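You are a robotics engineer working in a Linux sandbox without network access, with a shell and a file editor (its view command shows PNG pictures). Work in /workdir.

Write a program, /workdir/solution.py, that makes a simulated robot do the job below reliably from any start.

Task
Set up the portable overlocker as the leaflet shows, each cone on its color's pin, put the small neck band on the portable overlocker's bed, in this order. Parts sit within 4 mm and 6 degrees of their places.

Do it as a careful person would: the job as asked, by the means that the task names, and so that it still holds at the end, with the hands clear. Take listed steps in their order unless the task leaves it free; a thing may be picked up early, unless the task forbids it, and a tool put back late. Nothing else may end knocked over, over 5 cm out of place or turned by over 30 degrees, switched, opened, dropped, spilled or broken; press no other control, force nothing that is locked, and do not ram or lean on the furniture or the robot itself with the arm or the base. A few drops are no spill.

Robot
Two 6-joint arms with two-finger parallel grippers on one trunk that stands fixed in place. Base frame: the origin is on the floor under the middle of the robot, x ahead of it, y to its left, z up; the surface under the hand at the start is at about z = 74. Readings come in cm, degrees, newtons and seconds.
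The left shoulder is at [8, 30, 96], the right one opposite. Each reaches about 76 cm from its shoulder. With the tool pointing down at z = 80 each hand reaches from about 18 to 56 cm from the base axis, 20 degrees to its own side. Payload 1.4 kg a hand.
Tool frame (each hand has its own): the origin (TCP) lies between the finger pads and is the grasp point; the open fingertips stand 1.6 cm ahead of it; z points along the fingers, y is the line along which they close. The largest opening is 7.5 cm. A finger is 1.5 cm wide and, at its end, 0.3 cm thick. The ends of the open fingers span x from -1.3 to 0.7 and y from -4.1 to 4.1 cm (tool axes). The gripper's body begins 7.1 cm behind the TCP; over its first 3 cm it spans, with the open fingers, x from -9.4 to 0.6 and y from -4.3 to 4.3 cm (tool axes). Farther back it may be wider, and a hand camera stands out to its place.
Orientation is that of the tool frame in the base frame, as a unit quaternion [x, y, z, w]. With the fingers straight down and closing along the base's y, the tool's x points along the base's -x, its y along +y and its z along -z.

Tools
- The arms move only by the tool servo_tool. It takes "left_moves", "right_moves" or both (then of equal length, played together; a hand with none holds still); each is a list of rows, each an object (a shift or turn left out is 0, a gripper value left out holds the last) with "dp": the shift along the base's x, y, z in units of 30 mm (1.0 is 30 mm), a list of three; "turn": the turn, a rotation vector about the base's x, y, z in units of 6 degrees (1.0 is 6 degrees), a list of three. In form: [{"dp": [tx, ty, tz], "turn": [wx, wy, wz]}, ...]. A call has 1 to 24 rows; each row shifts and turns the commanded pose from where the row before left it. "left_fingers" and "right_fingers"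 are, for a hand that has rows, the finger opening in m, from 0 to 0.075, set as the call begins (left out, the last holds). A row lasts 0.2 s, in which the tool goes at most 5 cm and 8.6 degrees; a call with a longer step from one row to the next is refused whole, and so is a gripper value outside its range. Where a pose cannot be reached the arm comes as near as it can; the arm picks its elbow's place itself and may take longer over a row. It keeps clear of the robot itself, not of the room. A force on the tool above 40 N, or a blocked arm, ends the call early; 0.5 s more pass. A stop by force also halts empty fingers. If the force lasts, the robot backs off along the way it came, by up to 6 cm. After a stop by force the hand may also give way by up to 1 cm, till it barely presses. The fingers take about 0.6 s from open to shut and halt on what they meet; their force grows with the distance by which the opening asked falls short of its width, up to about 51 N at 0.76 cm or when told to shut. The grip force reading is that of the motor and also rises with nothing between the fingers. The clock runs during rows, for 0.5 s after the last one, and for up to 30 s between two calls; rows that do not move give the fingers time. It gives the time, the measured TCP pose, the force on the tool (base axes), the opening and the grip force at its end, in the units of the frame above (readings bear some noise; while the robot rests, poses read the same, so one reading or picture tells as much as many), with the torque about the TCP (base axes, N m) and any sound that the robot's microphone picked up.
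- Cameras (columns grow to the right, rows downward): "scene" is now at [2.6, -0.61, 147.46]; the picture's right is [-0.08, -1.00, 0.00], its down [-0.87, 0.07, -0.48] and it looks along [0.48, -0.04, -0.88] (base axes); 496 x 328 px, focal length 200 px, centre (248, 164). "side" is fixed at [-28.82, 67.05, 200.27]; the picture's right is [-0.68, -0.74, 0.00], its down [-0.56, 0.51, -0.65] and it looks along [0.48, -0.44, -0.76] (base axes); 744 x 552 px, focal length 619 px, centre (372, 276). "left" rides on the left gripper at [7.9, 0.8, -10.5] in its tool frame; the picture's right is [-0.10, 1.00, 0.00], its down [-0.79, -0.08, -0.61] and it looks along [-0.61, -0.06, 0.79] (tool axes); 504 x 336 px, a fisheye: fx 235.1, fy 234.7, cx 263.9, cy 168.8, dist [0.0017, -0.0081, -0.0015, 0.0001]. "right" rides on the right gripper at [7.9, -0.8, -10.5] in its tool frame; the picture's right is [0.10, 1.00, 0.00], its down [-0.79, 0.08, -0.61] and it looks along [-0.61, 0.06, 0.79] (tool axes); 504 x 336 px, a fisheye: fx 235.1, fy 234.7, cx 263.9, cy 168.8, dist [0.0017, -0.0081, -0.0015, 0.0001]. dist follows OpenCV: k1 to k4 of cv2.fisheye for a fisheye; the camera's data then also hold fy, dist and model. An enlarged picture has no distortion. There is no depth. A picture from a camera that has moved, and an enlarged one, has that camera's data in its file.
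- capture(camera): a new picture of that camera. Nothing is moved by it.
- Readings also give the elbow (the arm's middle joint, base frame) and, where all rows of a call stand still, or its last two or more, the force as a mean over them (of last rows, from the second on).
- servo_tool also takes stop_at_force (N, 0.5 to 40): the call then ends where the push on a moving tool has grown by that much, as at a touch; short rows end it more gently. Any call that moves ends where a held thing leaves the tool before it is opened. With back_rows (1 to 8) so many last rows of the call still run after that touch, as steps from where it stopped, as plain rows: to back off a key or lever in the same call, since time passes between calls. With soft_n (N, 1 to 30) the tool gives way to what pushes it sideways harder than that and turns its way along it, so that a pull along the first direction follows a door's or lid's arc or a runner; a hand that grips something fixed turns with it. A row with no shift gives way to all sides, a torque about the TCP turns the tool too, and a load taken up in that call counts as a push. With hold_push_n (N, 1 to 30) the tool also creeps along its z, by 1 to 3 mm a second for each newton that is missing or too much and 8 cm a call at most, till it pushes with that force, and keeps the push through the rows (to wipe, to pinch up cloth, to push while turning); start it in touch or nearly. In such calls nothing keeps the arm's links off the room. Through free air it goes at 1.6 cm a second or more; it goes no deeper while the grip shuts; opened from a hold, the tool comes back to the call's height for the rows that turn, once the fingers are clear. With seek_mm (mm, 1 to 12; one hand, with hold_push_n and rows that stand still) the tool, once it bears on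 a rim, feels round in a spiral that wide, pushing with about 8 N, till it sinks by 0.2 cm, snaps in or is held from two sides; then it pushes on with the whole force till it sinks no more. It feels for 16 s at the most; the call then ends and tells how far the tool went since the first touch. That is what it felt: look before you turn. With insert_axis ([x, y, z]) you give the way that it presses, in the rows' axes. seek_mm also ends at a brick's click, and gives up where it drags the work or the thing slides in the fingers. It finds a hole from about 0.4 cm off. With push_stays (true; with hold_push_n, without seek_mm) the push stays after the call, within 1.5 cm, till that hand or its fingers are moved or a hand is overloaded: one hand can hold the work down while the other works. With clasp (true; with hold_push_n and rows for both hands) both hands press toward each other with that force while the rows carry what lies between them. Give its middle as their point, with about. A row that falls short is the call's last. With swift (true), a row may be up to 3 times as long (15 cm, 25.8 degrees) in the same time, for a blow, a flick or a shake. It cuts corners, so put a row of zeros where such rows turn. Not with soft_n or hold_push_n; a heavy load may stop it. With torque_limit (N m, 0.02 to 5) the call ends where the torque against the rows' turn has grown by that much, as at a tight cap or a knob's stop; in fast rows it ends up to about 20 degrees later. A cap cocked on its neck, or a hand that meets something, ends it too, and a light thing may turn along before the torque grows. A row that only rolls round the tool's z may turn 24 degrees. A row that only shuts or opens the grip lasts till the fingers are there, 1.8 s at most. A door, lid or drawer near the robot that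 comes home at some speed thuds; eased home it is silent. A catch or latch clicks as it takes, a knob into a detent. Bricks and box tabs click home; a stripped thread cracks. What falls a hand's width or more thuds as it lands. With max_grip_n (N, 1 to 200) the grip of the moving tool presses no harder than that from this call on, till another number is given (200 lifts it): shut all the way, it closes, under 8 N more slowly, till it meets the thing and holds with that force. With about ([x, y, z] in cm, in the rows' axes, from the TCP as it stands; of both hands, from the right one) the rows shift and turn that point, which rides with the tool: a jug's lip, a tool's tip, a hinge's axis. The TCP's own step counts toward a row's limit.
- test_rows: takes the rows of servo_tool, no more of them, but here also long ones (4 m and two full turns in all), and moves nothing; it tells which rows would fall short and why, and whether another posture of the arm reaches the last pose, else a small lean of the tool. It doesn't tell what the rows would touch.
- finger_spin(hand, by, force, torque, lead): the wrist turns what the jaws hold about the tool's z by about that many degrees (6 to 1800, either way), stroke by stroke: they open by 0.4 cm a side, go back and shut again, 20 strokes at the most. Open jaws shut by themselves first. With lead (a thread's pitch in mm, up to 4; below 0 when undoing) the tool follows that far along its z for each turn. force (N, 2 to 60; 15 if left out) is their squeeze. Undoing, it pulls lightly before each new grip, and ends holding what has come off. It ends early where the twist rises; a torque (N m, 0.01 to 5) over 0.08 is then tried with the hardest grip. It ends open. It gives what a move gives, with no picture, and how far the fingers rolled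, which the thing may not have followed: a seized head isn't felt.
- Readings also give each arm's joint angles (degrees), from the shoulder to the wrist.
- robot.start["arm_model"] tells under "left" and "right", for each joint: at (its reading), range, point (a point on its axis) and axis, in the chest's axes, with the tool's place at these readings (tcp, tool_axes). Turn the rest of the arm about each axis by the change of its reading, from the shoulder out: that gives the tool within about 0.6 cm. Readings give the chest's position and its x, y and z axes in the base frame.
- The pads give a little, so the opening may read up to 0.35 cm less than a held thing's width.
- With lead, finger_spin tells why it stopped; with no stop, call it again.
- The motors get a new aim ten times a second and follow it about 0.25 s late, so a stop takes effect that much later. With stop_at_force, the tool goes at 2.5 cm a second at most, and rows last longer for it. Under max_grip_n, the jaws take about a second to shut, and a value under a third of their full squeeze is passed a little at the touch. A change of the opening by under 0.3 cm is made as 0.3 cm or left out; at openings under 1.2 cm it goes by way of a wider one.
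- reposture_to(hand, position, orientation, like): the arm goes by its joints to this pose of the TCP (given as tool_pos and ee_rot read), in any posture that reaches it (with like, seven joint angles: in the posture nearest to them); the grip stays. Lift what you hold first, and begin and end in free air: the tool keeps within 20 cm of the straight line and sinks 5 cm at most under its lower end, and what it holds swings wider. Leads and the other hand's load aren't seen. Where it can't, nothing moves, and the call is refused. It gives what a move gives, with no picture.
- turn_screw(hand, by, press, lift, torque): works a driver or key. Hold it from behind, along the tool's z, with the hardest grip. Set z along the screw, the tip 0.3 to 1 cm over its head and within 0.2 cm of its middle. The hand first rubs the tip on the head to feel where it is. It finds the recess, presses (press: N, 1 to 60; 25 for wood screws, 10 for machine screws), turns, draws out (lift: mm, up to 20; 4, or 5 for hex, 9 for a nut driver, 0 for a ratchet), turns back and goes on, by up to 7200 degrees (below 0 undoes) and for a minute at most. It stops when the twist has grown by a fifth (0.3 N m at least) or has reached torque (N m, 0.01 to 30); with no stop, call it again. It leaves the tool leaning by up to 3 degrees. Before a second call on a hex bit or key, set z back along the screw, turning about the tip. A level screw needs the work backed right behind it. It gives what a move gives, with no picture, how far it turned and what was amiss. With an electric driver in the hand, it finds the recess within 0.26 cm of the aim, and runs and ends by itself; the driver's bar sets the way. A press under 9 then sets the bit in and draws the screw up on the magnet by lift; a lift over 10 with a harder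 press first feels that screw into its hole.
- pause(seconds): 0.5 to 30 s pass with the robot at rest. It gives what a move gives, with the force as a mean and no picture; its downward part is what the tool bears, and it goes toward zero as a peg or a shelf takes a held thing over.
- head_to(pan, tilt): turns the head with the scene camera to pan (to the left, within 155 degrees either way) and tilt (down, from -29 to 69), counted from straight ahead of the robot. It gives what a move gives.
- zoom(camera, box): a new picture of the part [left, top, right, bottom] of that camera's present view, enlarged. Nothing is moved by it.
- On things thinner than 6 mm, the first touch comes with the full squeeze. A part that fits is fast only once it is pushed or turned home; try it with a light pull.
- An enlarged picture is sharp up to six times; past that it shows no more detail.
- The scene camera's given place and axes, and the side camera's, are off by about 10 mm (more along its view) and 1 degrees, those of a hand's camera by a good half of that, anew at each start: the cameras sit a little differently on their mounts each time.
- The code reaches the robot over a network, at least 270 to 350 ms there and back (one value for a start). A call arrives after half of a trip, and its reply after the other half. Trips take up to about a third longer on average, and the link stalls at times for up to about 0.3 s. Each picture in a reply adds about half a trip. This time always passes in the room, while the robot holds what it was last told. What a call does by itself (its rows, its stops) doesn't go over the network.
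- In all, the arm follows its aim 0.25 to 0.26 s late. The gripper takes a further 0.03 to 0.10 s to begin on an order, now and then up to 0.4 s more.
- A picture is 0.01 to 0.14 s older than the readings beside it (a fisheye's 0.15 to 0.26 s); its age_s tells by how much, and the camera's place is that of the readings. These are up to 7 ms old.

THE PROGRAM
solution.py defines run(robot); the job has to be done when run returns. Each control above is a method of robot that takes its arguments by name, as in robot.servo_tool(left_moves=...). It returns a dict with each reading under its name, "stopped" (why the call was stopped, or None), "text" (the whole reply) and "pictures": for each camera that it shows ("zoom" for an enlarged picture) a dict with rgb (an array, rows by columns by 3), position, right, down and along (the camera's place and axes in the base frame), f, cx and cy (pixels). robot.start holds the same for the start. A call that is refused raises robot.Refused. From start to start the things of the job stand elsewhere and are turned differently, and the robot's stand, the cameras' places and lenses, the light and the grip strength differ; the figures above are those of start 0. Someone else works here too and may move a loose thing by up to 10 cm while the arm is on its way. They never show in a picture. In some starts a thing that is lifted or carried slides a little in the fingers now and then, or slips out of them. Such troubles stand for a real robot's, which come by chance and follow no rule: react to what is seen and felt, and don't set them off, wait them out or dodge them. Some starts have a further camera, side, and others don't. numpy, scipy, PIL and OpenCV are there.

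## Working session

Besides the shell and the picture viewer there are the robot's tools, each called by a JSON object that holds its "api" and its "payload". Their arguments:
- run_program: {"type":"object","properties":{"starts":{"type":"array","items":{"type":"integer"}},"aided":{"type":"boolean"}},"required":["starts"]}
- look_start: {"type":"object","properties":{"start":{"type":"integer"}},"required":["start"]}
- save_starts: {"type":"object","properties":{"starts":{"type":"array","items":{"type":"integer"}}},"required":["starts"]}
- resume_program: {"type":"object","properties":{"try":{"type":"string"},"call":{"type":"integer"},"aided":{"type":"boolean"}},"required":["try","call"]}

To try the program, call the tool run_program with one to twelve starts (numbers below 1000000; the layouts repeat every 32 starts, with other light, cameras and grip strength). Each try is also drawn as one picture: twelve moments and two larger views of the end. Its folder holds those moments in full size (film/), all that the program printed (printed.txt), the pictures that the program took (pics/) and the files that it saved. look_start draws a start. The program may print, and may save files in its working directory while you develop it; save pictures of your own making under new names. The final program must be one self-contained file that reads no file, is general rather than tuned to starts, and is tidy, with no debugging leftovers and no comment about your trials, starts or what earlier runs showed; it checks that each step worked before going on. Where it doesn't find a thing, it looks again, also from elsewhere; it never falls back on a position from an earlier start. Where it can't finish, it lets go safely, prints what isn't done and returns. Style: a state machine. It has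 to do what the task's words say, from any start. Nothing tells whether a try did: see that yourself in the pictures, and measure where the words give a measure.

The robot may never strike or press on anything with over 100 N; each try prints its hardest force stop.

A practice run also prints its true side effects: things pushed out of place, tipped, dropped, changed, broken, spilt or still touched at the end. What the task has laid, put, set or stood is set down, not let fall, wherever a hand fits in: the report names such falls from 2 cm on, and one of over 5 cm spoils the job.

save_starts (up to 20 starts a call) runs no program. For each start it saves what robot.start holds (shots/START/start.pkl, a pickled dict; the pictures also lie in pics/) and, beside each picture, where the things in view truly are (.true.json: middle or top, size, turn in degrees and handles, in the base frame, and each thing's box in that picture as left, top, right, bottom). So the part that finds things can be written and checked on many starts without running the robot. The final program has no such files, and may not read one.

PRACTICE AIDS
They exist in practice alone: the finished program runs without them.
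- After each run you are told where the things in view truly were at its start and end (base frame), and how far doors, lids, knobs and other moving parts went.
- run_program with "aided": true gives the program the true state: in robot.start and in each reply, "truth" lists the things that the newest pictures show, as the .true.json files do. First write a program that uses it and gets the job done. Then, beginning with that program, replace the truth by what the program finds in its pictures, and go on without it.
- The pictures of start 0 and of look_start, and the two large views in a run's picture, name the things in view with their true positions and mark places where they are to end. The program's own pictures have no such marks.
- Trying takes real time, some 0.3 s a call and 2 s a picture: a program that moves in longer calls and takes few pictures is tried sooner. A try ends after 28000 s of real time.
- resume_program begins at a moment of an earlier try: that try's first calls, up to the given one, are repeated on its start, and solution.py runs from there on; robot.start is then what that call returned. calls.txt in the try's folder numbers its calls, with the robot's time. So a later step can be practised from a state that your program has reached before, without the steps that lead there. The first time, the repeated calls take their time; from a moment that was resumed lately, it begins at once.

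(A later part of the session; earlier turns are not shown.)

```bash
cd /workdir; ls runs | tail -8; head -c 5000 runs/067_start150/log.txt; ls runs/067_start150 | head -30
```

```text
065_start147
066_start127
067_start139
067_start141
067_start143
067_start146
067_start149
067_start150
[0|0|0] == START bed extension
[17|24|39] survey M [36.76 38.41 74.  ] -0.0 lost ['bed extension', 'trim catcher', 'cone holder', 'cone holder', 'cone holder', 'cone holder', 'blue cone', 'green cone', 'red cone', 'yellow cone', 'neck band'] heaps 1
[17|24|39] == CALIBRATE bed extension
[20|51|56] mount right q0.96 [-0.31  0.23  0.32 -0.4  -0.    0.23] [241.54 243.88 233.  ]
[20|51|56] learn right q0.76 n395 [-1.07 -0.42 -0.14 -0.2  -1.06 -0.29]
[22|54|59] mount right q1.00 [-0.31  0.23  0.33 -0.44 -0.02  0.24] [228.45 230.35 220.  ]
[22|54|59] learn right q0.77 n354 [-0.15 -0.01  0.06 -0.03 -0.09  0.22]
[26|60|63] mount right q0.99 [-0.33  0.23  0.32 -0.39  0.05  0.2 ] [256.61 259.91 249.  ]
[26|60|63] learn right q0.89 n296 [-0.06 -0.04 -0.07 -0.08  0.48  0.25]
[28|64|67] learn right q0.75 n337 [-0.07 -0.03  0.11  0.02 -0.08  0.11]
[30|68|69] learn right q0.71 n290 [ 0.05 -0.02 -0.08 -0.23 -0.04 -0.11]
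[34|74|74] learn right q0.81 n314 [-0.05 -0.05  0.06  0.   -0.01 -0.03]
[38|87|84] mount left q0.99 [-0.13 -0.35  0.01 -0.09  0.4   0.25] [221.99 221.92 213.  ]
[38|87|84] learn left q0.91 n504 [-1.04 -0.65 -0.01 -2.62  1.02 -0.82]
[42|95|89] mount left q0.99 [-0.08 -0.35 -0.06 -0.1   0.37  0.26] [236.26 235.33 225.  ]
[42|95|90] learn left q0.86 n469 [-0.17  0.12 -0.01 -0.15  0.14  0.09]
[44|101|93] mount left q0.98 [-0.13 -0.32  0.02 -0.08  0.4   0.37] [239.22 239.02 229.  ]
[44|101|94] learn left q0.87 n433 [-0.   -0.11  0.12  0.06 -0.   -0.24]
[46|104|96] learn left q0.92 n511 [ 0.05  0.2  -0.02 -0.04 -0.03  0.17]
[51|114|101] learn left q0.86 n427 [ 0.02 -0.07  0.05 -0.06 -0.15 -0.24]
[53|120|104] learn left q0.88 n465 [-0.01 -0.03 -0.04 -0.01  0.06 -0.11]
[54|125|106] == SEARCH bed extension
[60|141|122] learn right q0.49 n62 [ 0.03 -0.04 -0.02 -0.13  0.13 -0.07]
[60|141|129] == PLAN bed extension 5.1 right w5.5 [ 25.79 -13.26  73.85] 0.6(t50 h86) 0.5(t50 h-60) via [ 27.73 -32.15  74.  ] 120/0  
[60|141|129] == APPROACH bed extension
[66|160|137] learn right q0.44 n92 [-0.02  0.06  0.    0.19  0.16  0.01]
[66|160|137] refit bed extension q0.25 at [-10.95 -51.67  -0.15] t0.4 y86.2 d0.00/0.0 err [-19.05 -11.05  -0.9 ] true tilt 0 yaw -91.0
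[66|160|137] !! SETBACK the bed extension is not where it was
[66|160|137] == RECOVER bed extension
[74|166|154] survey M [36.76 38.41 74.  ] -0.0 lost ['bed extension', 'trim catcher', 'cone holder', 'cone holder', 'cone holder', 'cone holder', 'blue cone', 'green cone', 'red cone', 'yellow cone', 'neck band'] heaps 1
[74|166|154] == SEARCH bed extension
[82|188|166] learn right q0.00 n12 
[84|195|177] learn right q0.00 n0 
[98|233|234] learn right q0.50 n68 [-0.   -0.03 -0.02 -0.06  0.02 -0.01]
[106|260|278] learn right q0.00 n0 
[108|265|283] learn right q0.00 n0 
[110|269|287] learn right q0.00 n0 
[112|274|292] learn right q0.00 n0 
[114|279|297] learn right q0.00 n12 
[116|283|302] learn right q0.00 n11 
[116|283|303] !! SETBACK the bed extension is nowhere to be seen
[116|283|303] == RECOVER bed extension
[124|289|313] survey M [36.76 38.41 74.  ] -0.0 lost ['bed extension', 'trim catcher', 'cone holder', 'cone holder', 'cone holder', 'cone holder', 'blue cone', 'green cone', 'red cone', 'yellow cone'] heaps 1
[124|289|313] == SEARCH bed extension
[128|306|320] learn right q0.00 n23 
[142|337|364] !! SETBACK no way to bring the bed extension to its place
[142|337|364] == RECOVER bed extension
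[150|349|375] survey M [36.76 38.41 74.  ] -0.0 lost ['bed extension', 'trim catcher', 'cone holder', 'cone holder', 'cone holder', 'cone holder', 'blue cone', 'green cone', 'red cone', 'yellow cone'] heaps 1
[150|349|375] == SEARCH bed extension
[160|378|392] learn right q0.00 n30 
[162|383|397] learn right q0.00 n0 
[162|383|405] !! SETBACK no way to bring the bed extension to its place
[162|383|405] == RECOVER bed extension
[162|383|405] == GIVE_UP bed extension
[163|394|408] TEST FAILED bed extension [([45.8, -1.9, 78.4], 0)]
[170|394|417] survey M [36.76 38.41 74.  ] -0.0 lost ['trim catcher', 'cone holder', 'cone holder', 'cone holder', 'cone holder', 'blue cone', 'green cone', 'red cone', 'yellow cone'] heaps 1
[170|394|417] == SEARCH trim catcher
[176|417|429] learn right q0.00 n1 
[184|436|446] learn right q0.00 n0 
[186|441|451] learn right q0.00 n18 
[188|448|458] learn right q0.00 n0 
[190|454|464] learn right q0.00 n2 
[192|459|469] learn right q0.00 n0 
[192|459|475] !! SETBACK no way to bring the trim catcher to its place
[192|459|475] == RECOVER trim catcher
[200|470|487] survey M [36.76 38.41 74.  ] -0.0 lost ['trim catcher', 'cone holder', 'cone holder', 'cone holder', 'cone holder', 'blue cone', 'green cone', 'red cone', 'yellow cone'] heaps 1
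[200|470|487] == SEARCH trim catcher
[202|482|490] learn right q0.00 n17 
[206|490|498] learn right q0.00 n26 
[208|494|500] learn right q0.00 n1 
[210|498|506] learn right q0.00 n7 
[212|503|511] learn right q0.00 n16 
[216|515|522] learn right q0.00 n8 
[216|515|528] !! SETBACK no way to bring the trim catcher tocalls.txt
film
film.png
fits.pkl
log.txt
o0017_survey.jpg
o0020_cal.jpg
o0022_cal.jpg
o0026_cal.jpg
o0028_cal.jpg
o0030_cal.jpg
o0034_cal.jpg
o0038_cal.jpg
o0042_cal.jpg
o0044_cal.jpg
o0046_cal.jpg
o0051_cal.jpg
o0053_cal.jpg
o0066_extension0.jpg
o0074_survey.jpg
o0124_survey.jpg
o0150_survey.jpg
o0170_survey.jpg
o0200_survey.jpg
o0224_survey.jpg
o0272_survey.jpg
o0304_survey.jpg
o0348_survey.jpg
o0435_holder0.jpg
o0443_survey.jpg
```

```bash
cd /workdir; cat src/h_survey.py; wc -l src/*.py
```

```text
# --------------------------------------------------------------------------- finding things in the scene camera's view

TABLE_TOP, BOARD = 74.0, 0.8
FARTHEST = 84.0  # no hand can take what lies farther ahead


def peaks(share, radius, count):
    """Pixels at the middles of the thickest patches, a radius apart."""
    heap = cv2.GaussianBlur(share[::2, ::2].astype(np.float32), (0, 0), radius / 5)
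    floor, found = max(0.3 * heap.max(), 0.02), []
    while len(found) < count and heap.max() > floor:
        spot = cv2.minMaxLoc(heap)[3]
        found.append(2 * np.array(spot))
        cv2.circle(heap, spot, radius // 2, 0, -1)
    return found


def patches(mask, least):
    """The pixels of each connected patch of at least this size, the largest first."""
    _, labels, stats, _ = cv2.connectedComponentsWithStats(mask.astype(np.uint8))
    areas = stats[1:, cv2.CC_STAT_AREA]
    return [np.argwhere(labels == k + 1)[:, ::-1] for k in np.argsort(-areas) if areas[k] >= least]


def grown(mask, radius):
    return cv2.distanceTransform(1 - mask.astype(np.uint8), cv2.DIST_L2, 3) <= radius


def opened(mask, radius):
    """The part of the mask that is at least twice the radius wide."""
    return grown(~grown(~mask, radius), radius)


def closed(mask, radius):
    return ~opened(~mask, radius)


def table_in(picture):
    """The table top's ranges in x and y."""
    wood = opened((picture.colour('wood') > 0.5) & (picture.value > 0.3), 3)
    x, y, _ = picture.on_level(patches(wood, 0)[0], TABLE_TOP).T
    near, far = np.percentile(x[np.abs(y) < 30], [0.5, 99.7])
    return np.array([(near, far), np.percentile(y[np.abs(x - far + 8) < 6], [0.3, 99.7])])


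def over_table(picture, table, height=0.0):
    """A mask of the pixels that show what lies over the table at this height."""
    rows, columns = picture.free.shape
    spots = picture.on_level(np.dstack(np.meshgrid(np.arange(1, columns, 3), np.arange(1, rows, 3))), TABLE_TOP + height)
    inside = ((spots[..., :2] > table[:, 0]) & (spots[..., :2] < table[:, 1])).all(2)
    return cv2.resize(inside.astype(np.uint8), (columns, rows), interpolation=cv2.INTER_NEAREST) > 0


def likely_poses(picture, body, guesses, span, turn, others):
    """Scores and poses, the best first: each guess slid and turned until its colours fill its outline."""
    slides = np.linspace(-span, span, 11)
    twists = np.array([(x, y, 0, 0, 0, w) for x in slides for y in slides for w in {-turn, 0, turn}])
    results = []
    for guess in guesses:
        pivot = guess(np.mean(body.bounds(), 0))
        edges = Edges(picture, body.at(guess), others, pivot)
        if len(edges) > 10:
            width = np.clip(0.2 * span * np.median(np.linalg.norm(edges.motion_across[:, :2], axis=1)), 2, 7)
            scores = edges.contrast(twists, width) / (edges.weights[~edges.crease].sum() + 8)
            results.append((scores.max(), guess.moved(twists[scores.argmax()], pivot)))
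    return sorted(results, key=lambda result: -result[0])


def find_machine(picture, machine):
    """The machine's fit, searched round the teal patches."""
    head = np.array([0.2, -19.5, 24])
    spots = picture.on_level(peaks(picture.colour('teal'), 60, 3), TABLE_TOP + head[2])
    guesses = [upright(spot, yaw) @ Pose(-head) for spot in spots for yaw in range(0, 360, 12)]
    fits = []
    for _, pose in likely_poses(picture, machine, guesses, 4.0, 4, [])[:4]:
        fits.append(fit_pose(machine.at(pose), [picture], spread(1.5, (1.2, 1.2, 3)), pivot=pose(MACHINE_MIDDLE)))
    return max(fits, key=lambda fit: fit.quality, default=None)


def likeness(picture, kind, fit, others):
    """How well a fitted part agrees with the picture: by its edges, by its colour within, and by how whole it shows."""
    spots = picture.project(fit.pose(kind.skin))
    whole = ((spots > 0) & (spots < picture.free.shape[::-1])).all(1).mean()
    inside = picture.silhouette(Body([Hull(kind.showy.pieces[0])], fit.pose))
    pixels = np.argwhere(inside)[:, ::-1][::7]
    if len(pixels) < 5:
        return 0.0
    points = picture.pose.p + picture.rays(pixels) * norm(fit.pose(kind.mark) - picture.pose.p)
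    seen = ~np.any([body.hides(points, picture.pose.p) for body in [*others, *picture.blockers]], axis=0)
    fill = picture.colour(kind.colour)[pixels[seen, 1], pixels[seen, 0]].sum() / (seen.sum() + 0.1 * len(seen))
    return fit.quality * float(ramp(fill, 0.15, 0.6) * ramp(whole, 0, 0.6))


def sight(picture, kind, pose, others):
    """The likeness and pose of a part that is expected to rest near this pose."""
    tilt = 5 if kind.round or pose.tilt > 45 else 1
    doubt = kind.unspun(spread((0.5, 0.5, 0.4), (tilt, tilt, 4)), pose)
    fit = fit_pose(kind.body.at(pose), [picture], doubt, others, pose(kind.middle))
    odds = 1.0 if pose.tilt < 45 else 0.85 ** (len(kind.rests) - 1) if kind.round else 0.92
    return odds * likeness(picture, kind, fit, others), fit.pose


def shows_holes(picture, pose):
    """Whether the bed extension has two dark holes, as far apart as its pegs, where its underside is at this pose."""
    x, y = np.meshgrid(np.arange(-42, 43) / 5, np.arange(-12, 13) / 5)
    face = Picture.sample(picture.value, picture.project(pose(np.dstack([x, y, 0 * x])))) + 0.05
    around = np.minimum(*(cv2.morphologyEx(face, cv2.MORPH_CLOSE, np.ones(size)) for size in ((1, 11), (11, 1))))
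    depth = cv2.dilate((1 - face / around)[5:-5, 5:-5], np.ones((3, 5)))
    return np.minimum(depth[:, :-60], depth[:, 60:]).max() > 0.17


class Impression:
    """What is kept of a picture to tell later where the same view has changed."""

    def __init__(self, picture):
        self.centre, self.tones = picture.c, np.log(cv2.GaussianBlur(picture.image, (0, 0), 1.5) + 25)

    def changes(self, before):
        warp = np.c_[np.eye(2), self.centre - before.centre]
        change = self.tones - cv2.warpAffine(before.tones, warp, self.tones.shape[1::-1], borderMode=cv2.BORDER_REPLICATE)
        return grown(opened(np.abs(change - np.median(change, (0, 1))).max(2) > 0.13, 3), 5)


def supports(picture, pixel, height, bodies):
    """The levels of the table and the bodies on which a point at this pixel may stand so high."""
    levels = np.arange(TABLE_TOP + 14, TABLE_TOP + 1.5, -0.2)
    feet, gaps = picture.on_level(pixel, levels[:, None] + height) - height * Z, np.ones(len(levels))
    for body in bodies:
        body.limit(feet, gaps)
    return [TABLE_TOP + BOARD / 2, *levels[1:][np.diff((gaps < 0.1).astype(int)) > 0]]


def sightings(picture, kind, table, open_area, others, count, fallen):
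    """Likenesses and poses, the best first, of where parts of this kind may lie; fallen ones also on the others."""
    mark, sizes = kind.mark, np.sort(kind.showy.high - kind.showy.low)
    scale = picture.f[0] / (picture.pose.p[2] - TABLE_TOP - mark[2])
    share = picture.colour(kind.colour)
    share = share * (open_area & ~opened(closed(share * open_area > 0.3, 6), 0.65 * scale * norm(sizes[:2])))
    guesses, table = [], np.minimum(table, [[FARTHEST], [np.inf]])
    for rest in kind.rests if fallen or kind.round else kind.rests[:1]:
        height = rest(mark)[2]
        for spot in peaks(share * over_table(picture, table, BOARD / 2 + height), int(np.clip(4 * sizes[2], 24, 45)), 20):
            guesses += [Pose(picture.on_level(spot, level + height) - R @ mark, R)
                        for level in supports(picture, spot, height, others if fallen else []) for R in kind.turnings(rest, 15)]
    found = []
    for _, pose in likely_poses(picture, kind.body, guesses, np.clip(0.3 * sizes[2], 1.5, 3.5), 5, others):
        near = [(score, other) for score, other in found if norm(pose(mark) - other(mark)) < 2]
        if not any(score > 0.75 or angle_between(pose.R[:, 2], other.R[:, 2]) < 60 for score, other in near):
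            found.append(sight(picture, kind, pose, others))
        if len(found) >= 4 + 5 * count or sum(score > 0.75 for score, _ in found) >= count:
            break
    score, pose = max(found, key=lambda result: result[0], default=(1, None))
    if score < 0.85 and not kind.round:
        found += [sight(picture, kind, pose @ Pose(slide * X), others) for slide in (-4.5, -3, -1.5, 1.5, 3, 4.5)]
    return sorted(found, key=lambda result: -result[0])


def heap_over(picture, pixels, slope):
    """A hull for an unknown thing that fills these pixels and rises from its near foot at this slope."""
    eye = picture.pose.p
    edge = cv2.convexHull(pixels)[:, 0]
    edge = np.vstack([a + np.outer(midpoints(int(norm(b - a)) + 1), b - a) for a, b in zip(edge, np.roll(edge, -1, 0))])
    feet = picture.on_level(edge, TABLE_TOP)
    bearing, radius = np.arctan2(*(feet - eye).T[1::-1]), np.hypot(*(feet - eye).T[:2])
    nearest = np.where(np.abs(bearing[:, None] - bearing) < 0.01, radius, np.inf).min(1)
    share = slope * (radius - nearest) / (eye[2] - TABLE_TOP + slope * radius)
    return Body([Hull(np.vstack([feet[::12] - Z, (feet + share[:, None] * (eye - feet))[::12]]))])


def clutter_in(picture, table, open_area):
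    """The pixels of each thing on the table that is neither wood nor a known part."""
    inner = table + [1.5, -1.5]
    backdrop = Body([Box(inner[0, 1] + np.array([-1, 0]), inner[1], (TABLE_TOP, TABLE_TOP + 32))])
    behind = picture.silhouette(backdrop) & (picture.value > 0.5)
    area, glare = open_area & (over_table(picture, inner) | behind), picture.rgb.max(2) >= CLIPPED
    odd = (picture.colour('wood') < 0.3) & ~glare & area
    odd |= closed(odd, 14) & glare & area
    within = over_table(picture, inner + [[6, 0], [0, 0]])
    return [pixels for pixels in patches(opened(closed(opened(odd, 1), 5), 7), 900) if within[tuple(pixels.T[::-1])].sum() > 300]


class BareTable:
    """Points of the table top, a centimetre apart, and how far each is from anything but bare table or a vacated area."""

    def __init__(self, picture, table, open_area, vacated):
        red, green, _ = cv2.split(cv2.GaussianBlur(picture.image, (0, 0), 2) + 1)
        wood = (picture.colour('wood', 2) > 0.5) & open_area
        bare = wood & (green / red > np.median((green / red)[wood & over_table(picture, table)]) - 0.055) | vacated
        x, y = np.meshgrid(np.arange(*table[0]), np.arange(*table[1]))
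        self.points = np.dstack([x, y, 0 * x + TABLE_TOP])
        free = np.pad(Picture.sample(bare.astype(np.uint8), picture.project(self.points)), 1)
        self.room = cv2.distanceTransform(free, cv2.DIST_L2, 3)[1:-1, 1:-1]

    def spots(self, outline, margin, near):
        """A few points, apart from each other and handy from near, round which the outline has this margin."""
        corners = cv2.convexHull(np.round(outline[:, :2] + 20).astype(np.int32))
        points = self.points[cv2.erode(self.room, cv2.fillConvexPoly(np.zeros((41, 41), np.uint8), corners, 1)) > margin]
        chosen = []
        while len(points) and len(chosen) < 4:
            chosen.append(points[np.argmin(np.linalg.norm(points - near, axis=1) + 3 * np.abs(points[:, 0] - 35))])
            points = points[np.linalg.norm(points - chosen[-1], axis=1) > 7]
        return chosen
    99 src/a_math.py
   261 src/b_shapes.py
   314 src/c_vision.py
    80 src/d_models.py
   160 src/e_arm.py
   144 src/f_parts.py
   317 src/g_plan.py
   204 src/h_survey.py
   236 src/i_robot.py
   379 src/j_bench.py
   319 src/k_skills.py
   269 src/l_job.py
  2782 total
```

View /workdir/runs/067_start150/o0017_survey.jpg

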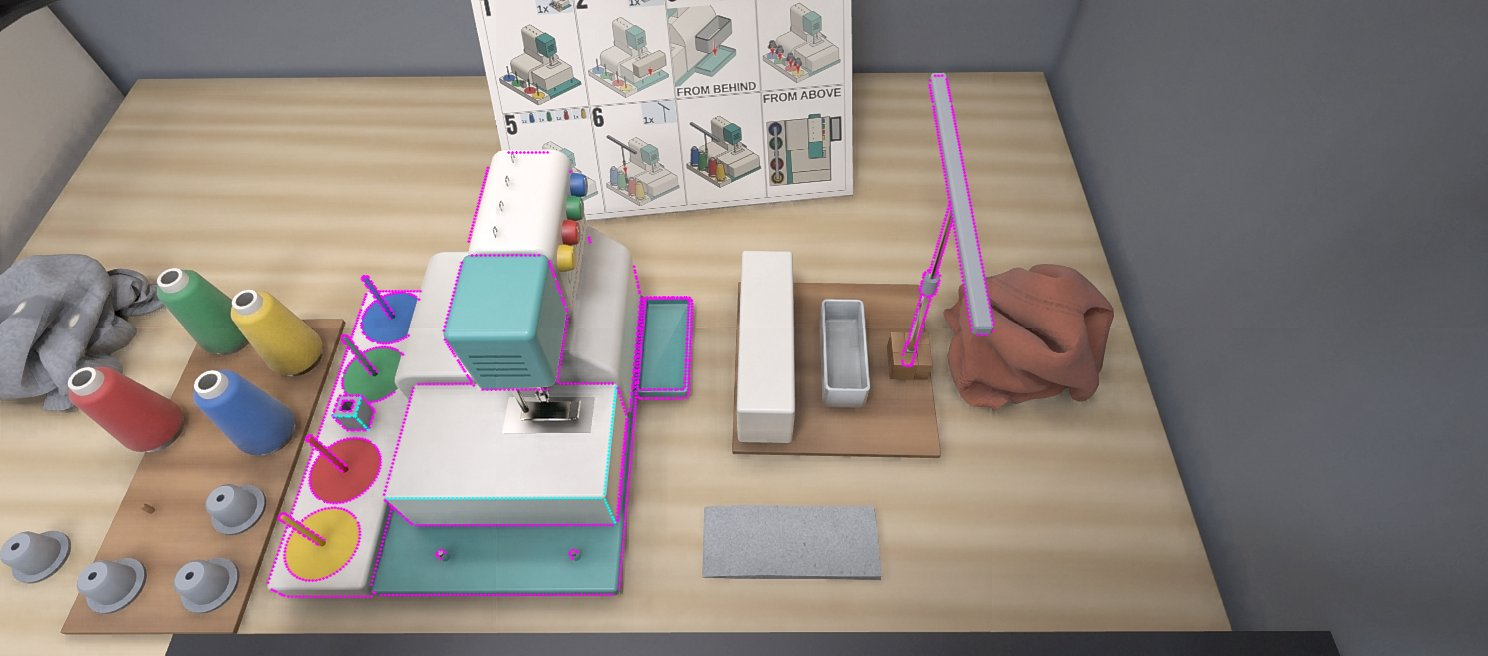

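```bash
cd /workdir; cat src/j_bench.py
```

```text
# --------------------------------------------------------------------------- what is known of the bench

PARKED = np.array([0, -20, 61, 69, 0, 0.0])
HEAD_POSES = ((0, 55), (20, 50), (-20, 50))
SURE = 0.6  # the likeness from which on a sighting is trusted
FIELD = [(x, y, z) for x, z in ((17, TABLE_TOP), (80, TABLE_TOP), (66, TABLE_TOP + 29)) for y in (-80, 80)]


def other_sides(point, places):
    """A taste for near viewpoints that show the point aslant, and from other sides than these places do."""
    def taste(joints, eyes):
        views = unit(eyes - point)
        alike = sum(ramp(views @ unit(place - point), 0.6, 0.95) for place in places)
        return 6 * alike + 2 * ramp(views[:, 2], 0.6, 0.95) + np.linalg.norm(eyes - point, axis=1) / 12
    return taste


class Part:
    """A thing of the job: loose, in an arm's hand at its grip, or in its seat on the machine."""

    def __init__(self, name, kind):
        self.name, self.kind, self.pose = name, kind, None
        self.arm = self.grasp = self.grip = self.seat = None
        self.score, self.seen_close, self.last_pose = 0.0, False, None
        self.handled = self.ambiguous = self.examined = False

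    def lose(self):
        self.last_pose = self.pose or self.last_pose
        self.pose = self.arm = self.grasp = self.grip = self.seat = None
        self.examined = False

    @property
    def body(self):
        return self.kind.body.at(self.pose)

    @property
    def middle(self):
        return self.pose(self.kind.middle)

    @property
    def mark(self):
        return self.pose(self.kind.mark)

    def ride(self):
        """Moves the part to where the hand has it now."""
        self.pose = self.arm.tool @ self.grip

    def sits_at(self, goal):
        """Whether the part, as it was last seen, is at the goal with all its feet down."""
        kind = self.kind
        miss, feet = goal.local(self.middle) - kind.middle, kind.skin[kind.skin[:, 2] < 1]
        turn = max(self.pose.tilt, 0 if kind.round else abs(wrap(self.pose.yaw - goal.yaw, 180)))
        rises = (goal.local(self.pose(feet)) - feet)[:, 2]
        return norm(miss[:2]) < 0.45 + 0.03 * kind.middle[2] and turn < 6 and max(abs(rises.max()), np.ptp(rises)) < 0.67


class Bench:
    """The table with all on it, as the cameras show it."""

    def __init__(self, robot, parts):
        self.rig, self.parts = Rig(robot), parts
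        self.machine = self.table = self.block = None
        self.heaps, self.low_heaps, self.bare = [], [], None
        self.room = Body([Box((0, 130), (-130, 130), (60, TABLE_TOP)), Box((-9, 15.5), (-45, 45), (60, 84)),
                          Lathe(-5.5, 0, [(4.5, 80), (4.5, 160)])])
        self.generator = np.random.default_rng(0)
        self.heaps_yield = False
        self.dead_ends = 0  # searches for a way that have failed in a row
        self.orderly = None  # the impression of the last survey before the step in hand
        self.mistakes = []  # kinds and places of faint sightings that a close look did not bear out

    def things(self, without=None):
        """The parts and the tree's block."""
        bodies = [part.body for part in self.parts if part.pose and part is not without]
        in_block = self.block and without and without.pose and norm(without.pose.p[:2] - self.block.pose.p[:2]) < 1.5
        return bodies + ([self.block] if self.block and not in_block else [])

    def scenery(self, without=None):
        heaps = self.low_heaps if self.heaps_yield else self.heaps
        return [self.room, *([self.machine] if self.machine else []), *self.things(without), *heaps]

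    def obstacles(self, arm, without=None):
        other = self.rig.other(arm)
        return self.scenery(without) + [other.body(other.joints, other.opening)]

    def load(self, arm):
        return next((part for part in self.parts if part.arm is arm), None)

    # ----- moving through free space

    def travel_to(self, arm, joints, speed=3.2):
        """Takes the arm round all obstacles to a posture."""
        held = self.load(arm)
        course = Course(arm, arm.joints, joints, arm.opening, self.obstacles(arm, held), held and held.grip(held.kind.skin))
        path = course.find(self.generator, PATH_MARGIN / (1 + self.dead_ends)) if course.end_gaps[1] > -0.3 else None
        self.dead_ends = self.dead_ends + 1 if path is None else 0
        if path is None:
            raise Setback('no free way for the %s arm' % arm.name)
        arrived = arm.follow(path, speed)
        if held:
            held.ride()
        if not arrived:
            raise Setback('the %s arm did not arrive' % arm.name)

    def go(self, arm, tool):
        self.travel_to(arm, arm.posture_for(tool))

    def bring(self, part, tool):
        """Carries the part to a tool pose or, where it would pass close by something, to a roomier spot beside that."""
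        arm, shifts = part.arm, np.vstack([0 * X, 1.3 * about(2, np.arange(0, 360, 45)) @ X])
        arm.posture_for(tool)
        joints, room = arm.joints_to(tool.p + shifts, np.tile(tool.R, (len(shifts), 1, 1)))
        gaps = np.minimum(arm.clearance(joints, arm.opening, self.obstacles(arm, part), part.grip(part.kind.skin)), 1.5)
        gaps[1:] -= np.where(room[1:] > 4, 0.55, np.inf)
        self.travel_to(arm, joints[gaps.argmax()])

    def unfold(self, arm):
        """Draws the hand back and up before anything is known of the table."""
        arm.fingers(3.0)
        foot = arm_base(arm.side) * [1, 1, 0]
        arm.glide(Pose(foot + 24 * unit((arm.tool.p - foot) * [1, 1, 0]) + max(arm.tool.p[2], 91) * Z, arm.tool.R), 2.5)
        arm.glide(arm.tool.shifted(12 * Z), 2.5)
        if not arm.follow([arm.joints, np.r_[arm.joints[0], PARKED[1:]], PARKED], 3.2):
            raise Setback('the %s arm did not get clear of the table' % arm.name)

    def park(self, arm):
        if travel(arm.joints, PARKED) > 3:
            self.travel_to(arm, PARKED)

    # ----- the scene camera

    def survey(self, between_steps):
        """Finds the machine, the loose parts and what else is on the table."""
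        picture = self.rig.panorama(FIELD)
        self.locate_machine(picture)
        if self.table is None:
            self.table = table_in(picture)
            (_, far), (right, left) = self.table
            self.room = Body(self.room.shapes + [Box((-60, 130), (right - 30, right), (0, 200)),
                                                 Box((30, 130), (left + 5, left + 30), (0, 200)),
                                                 Box((far, far + 30), (-130, 130), (0, 200)),
                                                 Box((far - 25, far), (-130, 130), (119, 200))])
        for part in self.parts:
            if part.pose and not (part.seat or part.arm or part.examined):
                score, pose = sight(picture, part.kind, part.pose, [self.machine, *self.things(part)])
                part.seen_close = False
                if score < max(0.65 * part.score, 0.3):
                    part.lose()
                elif norm(pose(part.kind.middle) - part.middle) > 0.8:
                    part.pose = pose
        impression = Impression(picture)
        self.locate_lost(picture, self.orderly and impression.changes(self.orderly))
        if self.orderly is None or between_steps:
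            self.orderly = impression
        area = self.unexplained(picture)
        blobs = clutter_in(picture, self.table, area)
        self.heaps, self.low_heaps = ([heap_over(picture, pixels, slope) for pixels in blobs] for slope in (2.2, 0.5))
        fallen = [part.body for part in self.parts if part.pose and part.kind.boxy and part.handled and not part.seat]
        self.bare = BareTable(picture, self.table, area, np.any([picture.silhouette(body, 9) for body in fallen], axis=0))
        return picture

    def locate_machine(self, picture):
        """Finds the machine; the first time, its standing level on the table tells how the camera sits."""
        body = self.machine or Body(machine_shapes())
        fit = self.machine and fit_pose(body, [picture], spread(0.3, 0.4), self.things(), body.pose(MACHINE_MIDDLE), False)
        if not fit or fit.quality < 0.6:
            fit = find_machine(picture, body)
            if not fit or fit.quality < 0.45:
                raise Setback('the overlocker is not in sight')
            fit = fit_pose(body.at(fit.pose), [picture], spread(0.7, 1), pivot=fit.pose(MACHINE_MIDDLE), search=False)
        level = upright(np.r_[fit.pose(MACHINE_MIDDLE)[:2], TABLE_TOP + MACHINE_MIDDLE[2]], fit.pose.yaw) @ Pose(-MACHINE_MIDDLE)
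        if not self.machine:
            picture.pose = level @ fit.pose.inv() @ picture.pose
            self.rig.askew = picture.given.inv() @ picture.pose
        if not self.machine or norm(level.p - body.pose.p) > 0.4 or abs(wrap(level.yaw - body.pose.yaw)) > 0.8:
            self.machine = body.at(level)
        for part in self.parts:
            if part.seat:
                part.pose = self.machine.pose @ part.seat

    def head_look(self, point):
        """A close-up of the scene camera, placed by the machine in it as far as that shows."""
        picture = self.rig.close_up(point)
        fit = fit_pose(self.machine, [picture], spread(0.1, 0.15), self.things(), point, False)
        if fit.quality > 0.4:
            picture.pose = self.machine.pose @ fit.pose.inv() @ picture.pose
        return picture

    def unexplained(self, picture, without=None):
        known = [self.machine, *self.things(without), *picture.blockers]
        return ~np.any([picture.silhouette(body, 3) for body in known], axis=0)

    def locate_lost(self, picture, changed=None):
        """Searches what is unexplained or changed in the picture for the parts whose places are not known."""
        for kind in dict.fromkeys(part.kind for part in self.parts if not part.pose):
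            lost = [part for part in self.parts if part.kind is kind and not part.pose]
            fallen, area = any(part.handled for part in lost), self.unexplained(picture)
            found = sightings(picture, kind, self.table, area if changed is None else area | changed,
                              [self.machine, *self.things()], len(lost), fallen)
            if fallen and changed is not None:
                found = [(score * (1 if changed[picture.silhouette(kind.body.at(pose))].sum() > 50 else 0.6), pose) for score, pose in found]
            for score, pose in sorted(found, key=lambda result: -result[0]):
                taken = [part.middle for part in self.parts if part.pose]
                taken += [place for other, place in self.mistakes if other is kind and score < SURE]
                if lost and score > 0.33 and all(norm(pose(kind.middle) - place) > 3 for place in taken):
                    part = lost.pop()
                    part.pose, part.score, part.seen_close, part.ambiguous = pose, score, False, kind.boxy and part.handled
                    if kind.stand and pose.tilt < 10 and pose.p[2] < TABLE_TOP + 2:
                        self.block = Body(kind.stand, pose)

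    def doubt_place(self, part):
        """Forgets where a part was thought to be, after a close look did not show it there."""
        if part.score < SURE:
            self.mistakes.append((part.kind, part.middle))
        part.lose()

    # ----- the hands' cameras

    def viewpoint(self, arm, points, distances, taste=None, without=None):
        """A posture from which the arm's camera sees the points from such a distance, or None."""
        draw, count = self.generator, 2000
        R = about(2, draw.uniform(-130, 130, count)) @ about(1, -draw.uniform(0, 85, count)) @ POINTING_DOWN
        R = R @ about(2, draw.normal(0, 20, count))
        eyes = points.mean(0) - draw.uniform(*distances, (count, 1)) * (R @ arm.mount.R @ unit([0, -0.33, 1]))
        joints, room = arm.joints_to(eyes - R @ arm.mount.p, R)
        eyes, joints = eyes[room > 10], joints[room > 10]
        costs = travel(joints, arm.joints) / 60 + (joints[:, 4] / 80) ** 2 + (taste(joints, eyes) if taste else 0)
        best, order = (np.inf, None), np.argsort(costs)[:300]
        if len(order):
            order = order[arm.clearance(joints[order], arm.opening, self.obstacles(arm)) >= FAR - 0.01]
        blockers = self.obstacles(arm, without)[1:]
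        for k in order[:60]:
            if costs[k] < best[0]:
                hidden = np.any([body.hides(points, eyes[k]) for body in blockers], axis=0).mean()
                if hidden < 0.7 and costs[k] + 5 * hidden < best[0]:
                    best = costs[k] + 5 * hidden, joints[k]
        return best[1]

    def hand_look(self, arm):
        """A picture of the hand's camera, placed by the machine in it as far as that shows; a surprise takes a second one."""
        expected, known, held = arm.tool, (arm.errors, arm.doubt), self.load(arm)
        for _ in range(2):
            arm.errors, arm.doubt = known
            picture = arm.picture()
            arm.learn(picture, self.machine, self.things())
            if norm(arm.tool.p - expected.p) < 0.45:
                break
        if held:
            held.ride()
        return picture

    def look_at(self, points, distances, taste=None, without=None):
        """A picture of the points from a free hand that is brought there for it, or None."""
        for arm in sorted(self.rig.arms, key=lambda arm: -arm.side * points[:, 1].mean()):
            if not self.load(arm):
                self.park(self.rig.other(arm))
                joints = self.viewpoint(arm, points, distances, taste, without)
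                if joints is not None:
                    self.travel_to(arm, joints)
                    return self.hand_look(arm)
        return None

    def search(self, part):
        """Looks down on the table piece by piece, from where the part was last; tells if it turned up."""
        lost = [other for other in self.parts if other.kind is part.kind and not other.pose]
        start = part.last_pose.p if part.last_pose else self.machine.pose.p + 20 * X
        rows = np.arange(self.table[0, 0] + 9, self.table[0, 0] + 50, 17)
        spots = np.array(list(product(rows, np.linspace(*self.table[1] + [12, -12], 6), [TABLE_TOP + 3])))
        for spot in sorted(spots, key=lambda spot: norm(spot - start)):
            points = spot + 6 * np.array([X, Y, -X, -Y])
            picture = self.look_at(points, (28, 42), lambda joints, eyes: -4 * unit(eyes - spot)[:, 2])
            if picture:
                self.locate_lost(picture)
            if any(other.pose for other in lost):
                return True
        return False

    def examine(self, part):
        """Finds from several sides how a fallen box lies, since one view of it may deceive."""
        kind, spot, others = part.kind, part.middle, [self.machine, *self.things(part)]
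        pictures, guesses = [self.head_look(spot)], [part.pose]
        for _ in range(2):
            taste = other_sides(spot, [picture.pose.p for picture in pictures])
            picture = self.look_at(part.pose(kind.skin[:12]), (30, 42), taste, part)
            if picture:
                pictures.append(picture)
                found = sightings(picture, kind, self.table, self.unexplained(picture, part), others, 2, True)
                guesses += [pose for _, pose in found if norm(pose(kind.middle) - spot) < 15][:3]

        def fitted(pose):
            pose = fit_pose(kind.body.at(pose), pictures, spread(1.2, 6), others, pose(kind.middle)).pose
            fits = (fit_pose(kind.body.at(pose), [picture], spread(0.4, 1), others, pose(kind.middle)) for picture in pictures)
            return np.mean([fit.quality for fit in fits]), pose

        pose = max(map(fitted, guesses), key=lambda result: result[0])[1]
        quality, part.pose = max((fitted(kind.rolled(pose, angle)) for angle in range(0, 360, 90)), key=lambda result: result[0])
        if quality < 0.4:
            self.doubt_place(part)
            raise Setback('the %s cannot be made out' % part.name)
        if kind.holed:
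            self.find_underside(part)
        part.ambiguous, part.examined, part.score = False, True, 0.0

    def find_underside(self, part):
        """Looks at the top or the underside of a holed part, and turns its pose over if that is the other one."""
        axis, spot = part.pose.R[:, 2], part.middle
        picture = self.look_at(part.pose(part.kind.skin[:12]), (24, 38), lambda joints, eyes: -8 * abs(unit(eyes - spot) @ axis), part)
        picture = picture or self.head_look(spot)
        facing = part.kind.rolled(part.pose, 180 * ((picture.pose.p - spot) @ axis > 0))
        part.pose = facing if shows_holes(picture, facing) else part.kind.rolled(facing, 180)

    def calibrate(self, arm):
        """Finds the camera's mount and colour cast, then the arm's errors, from a few views of the machine."""
        marks = self.machine.pose([(x, 0, PLATE_TOP + 1) for x in (-12.2, -5.2, 5.2)] + [(-7, y, BED_TOP + 1) for y in (-10, -22)])

        def novelty(joints, eyes):
            modes = Posture(arm.side, joints).error_modes()
            return -1.5 * np.log(np.einsum('nij,jk,nik->n', modes, arm.doubt, modes)) + 3 * ramp(eyes[:, 2], 112, 100)

        mounts, whites, good = [], [], 0
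        arm.fingers(3.0)
        for view in range(11):
            joints = self.viewpoint(arm, marks, (30, 44 + 2 * view), novelty)
            if joints is None:
                continue
            self.travel_to(arm, joints)
            picture = arm.picture()
            whites.append(picture.white)
            if len(mounts) < 3:
                mounts.append(arm.find_mount(picture))
                arm.mount = max(mounts, key=lambda m: m[0])[1]
                arm.place(picture)
            good += arm.learn(picture, self.machine, self.things()) > 0.5
            if good == 6:
                arm.white, arm.calibrated = np.median(whites, 0), True
                return
        raise Setback('the %s camera does not find the machine' % arm.name)

    def refit(self, part, pictures, covariance, search=True, widen=False, pivot=None):
        """Fits a part to the pictures, if asked with wider doubt while the fit is poor; tells how well its outline agreed."""
        covariance, others = part.kind.unspun(covariance, part.pose), [self.machine, *self.things(part)]
        fit = fit_pose(part.body, pictures, covariance, others, part.middle if pivot is None else pivot, search, True)
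        for width, poor in ((3, 0.65), (7, 0.45)):
            if widen and fit.quality < poor:
                wider = fit_pose(part.body, pictures, width ** 2 * covariance, others, part.middle, True, True)
                if wider.quality > fit.quality + 0.1 and wider.agreed > fit.agreed:
                    fit = wider
        if fit.quality > 0.25:
            part.pose = upright(fit.pose.p, fit.pose.yaw) if part.kind.soft else fit.pose
            if part.arm:
                part.grip = part.arm.tool.inv() @ part.pose
        return fit.quality

    def table_stops(self, part):
        """Poses in which the part may be put down on bare table near where it is."""
        kind, stops = part.kind, []
        for rest in kind.rests + kind.leans if kind.round or part.pose.tilt > 45 else kind.rests[:1]:
            girth = norm(np.sort(np.ptp(rest(kind.skin), axis=0))[1:]) / 2
            for R in kind.turnings(rest, 30):
                outline, margin = (np.zeros((1, 3)), girth + 1.5) if kind.round else ((kind.skin - kind.middle) @ R.T, 1.5)
                stops += [Pose(point + rest.p - R @ kind.middle * (X + Y), R) for point in self.bare.spots(outline, margin, part.middle)]
        return [] if kind.stand else stops

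    def air_stops(self, part):
        """Poses in free air between the arms, where one may hand the part to the other."""
        kind, stops = part.kind, []
        for x, y, R in product((27, 34), (-20, -8, 4, 16), kind.turnings(kind.rests[0], 30)):
            poses = (Pose((x, y, TABLE_TOP + height) - R @ kind.middle, R) for height in (23, 29, 35))
            stops += islice((pose for pose in poses if self.room_for(part, pose) >= FAR), 1)
        return stops

    def room_for(self, part, pose):
        """How far the part at this pose would be from all else."""
        gaps = np.full(len(part.kind.skin), FAR)
        for body in self.scenery(part):
            body.limit(pose(part.kind.skin), gaps)
        return gaps.min()
```

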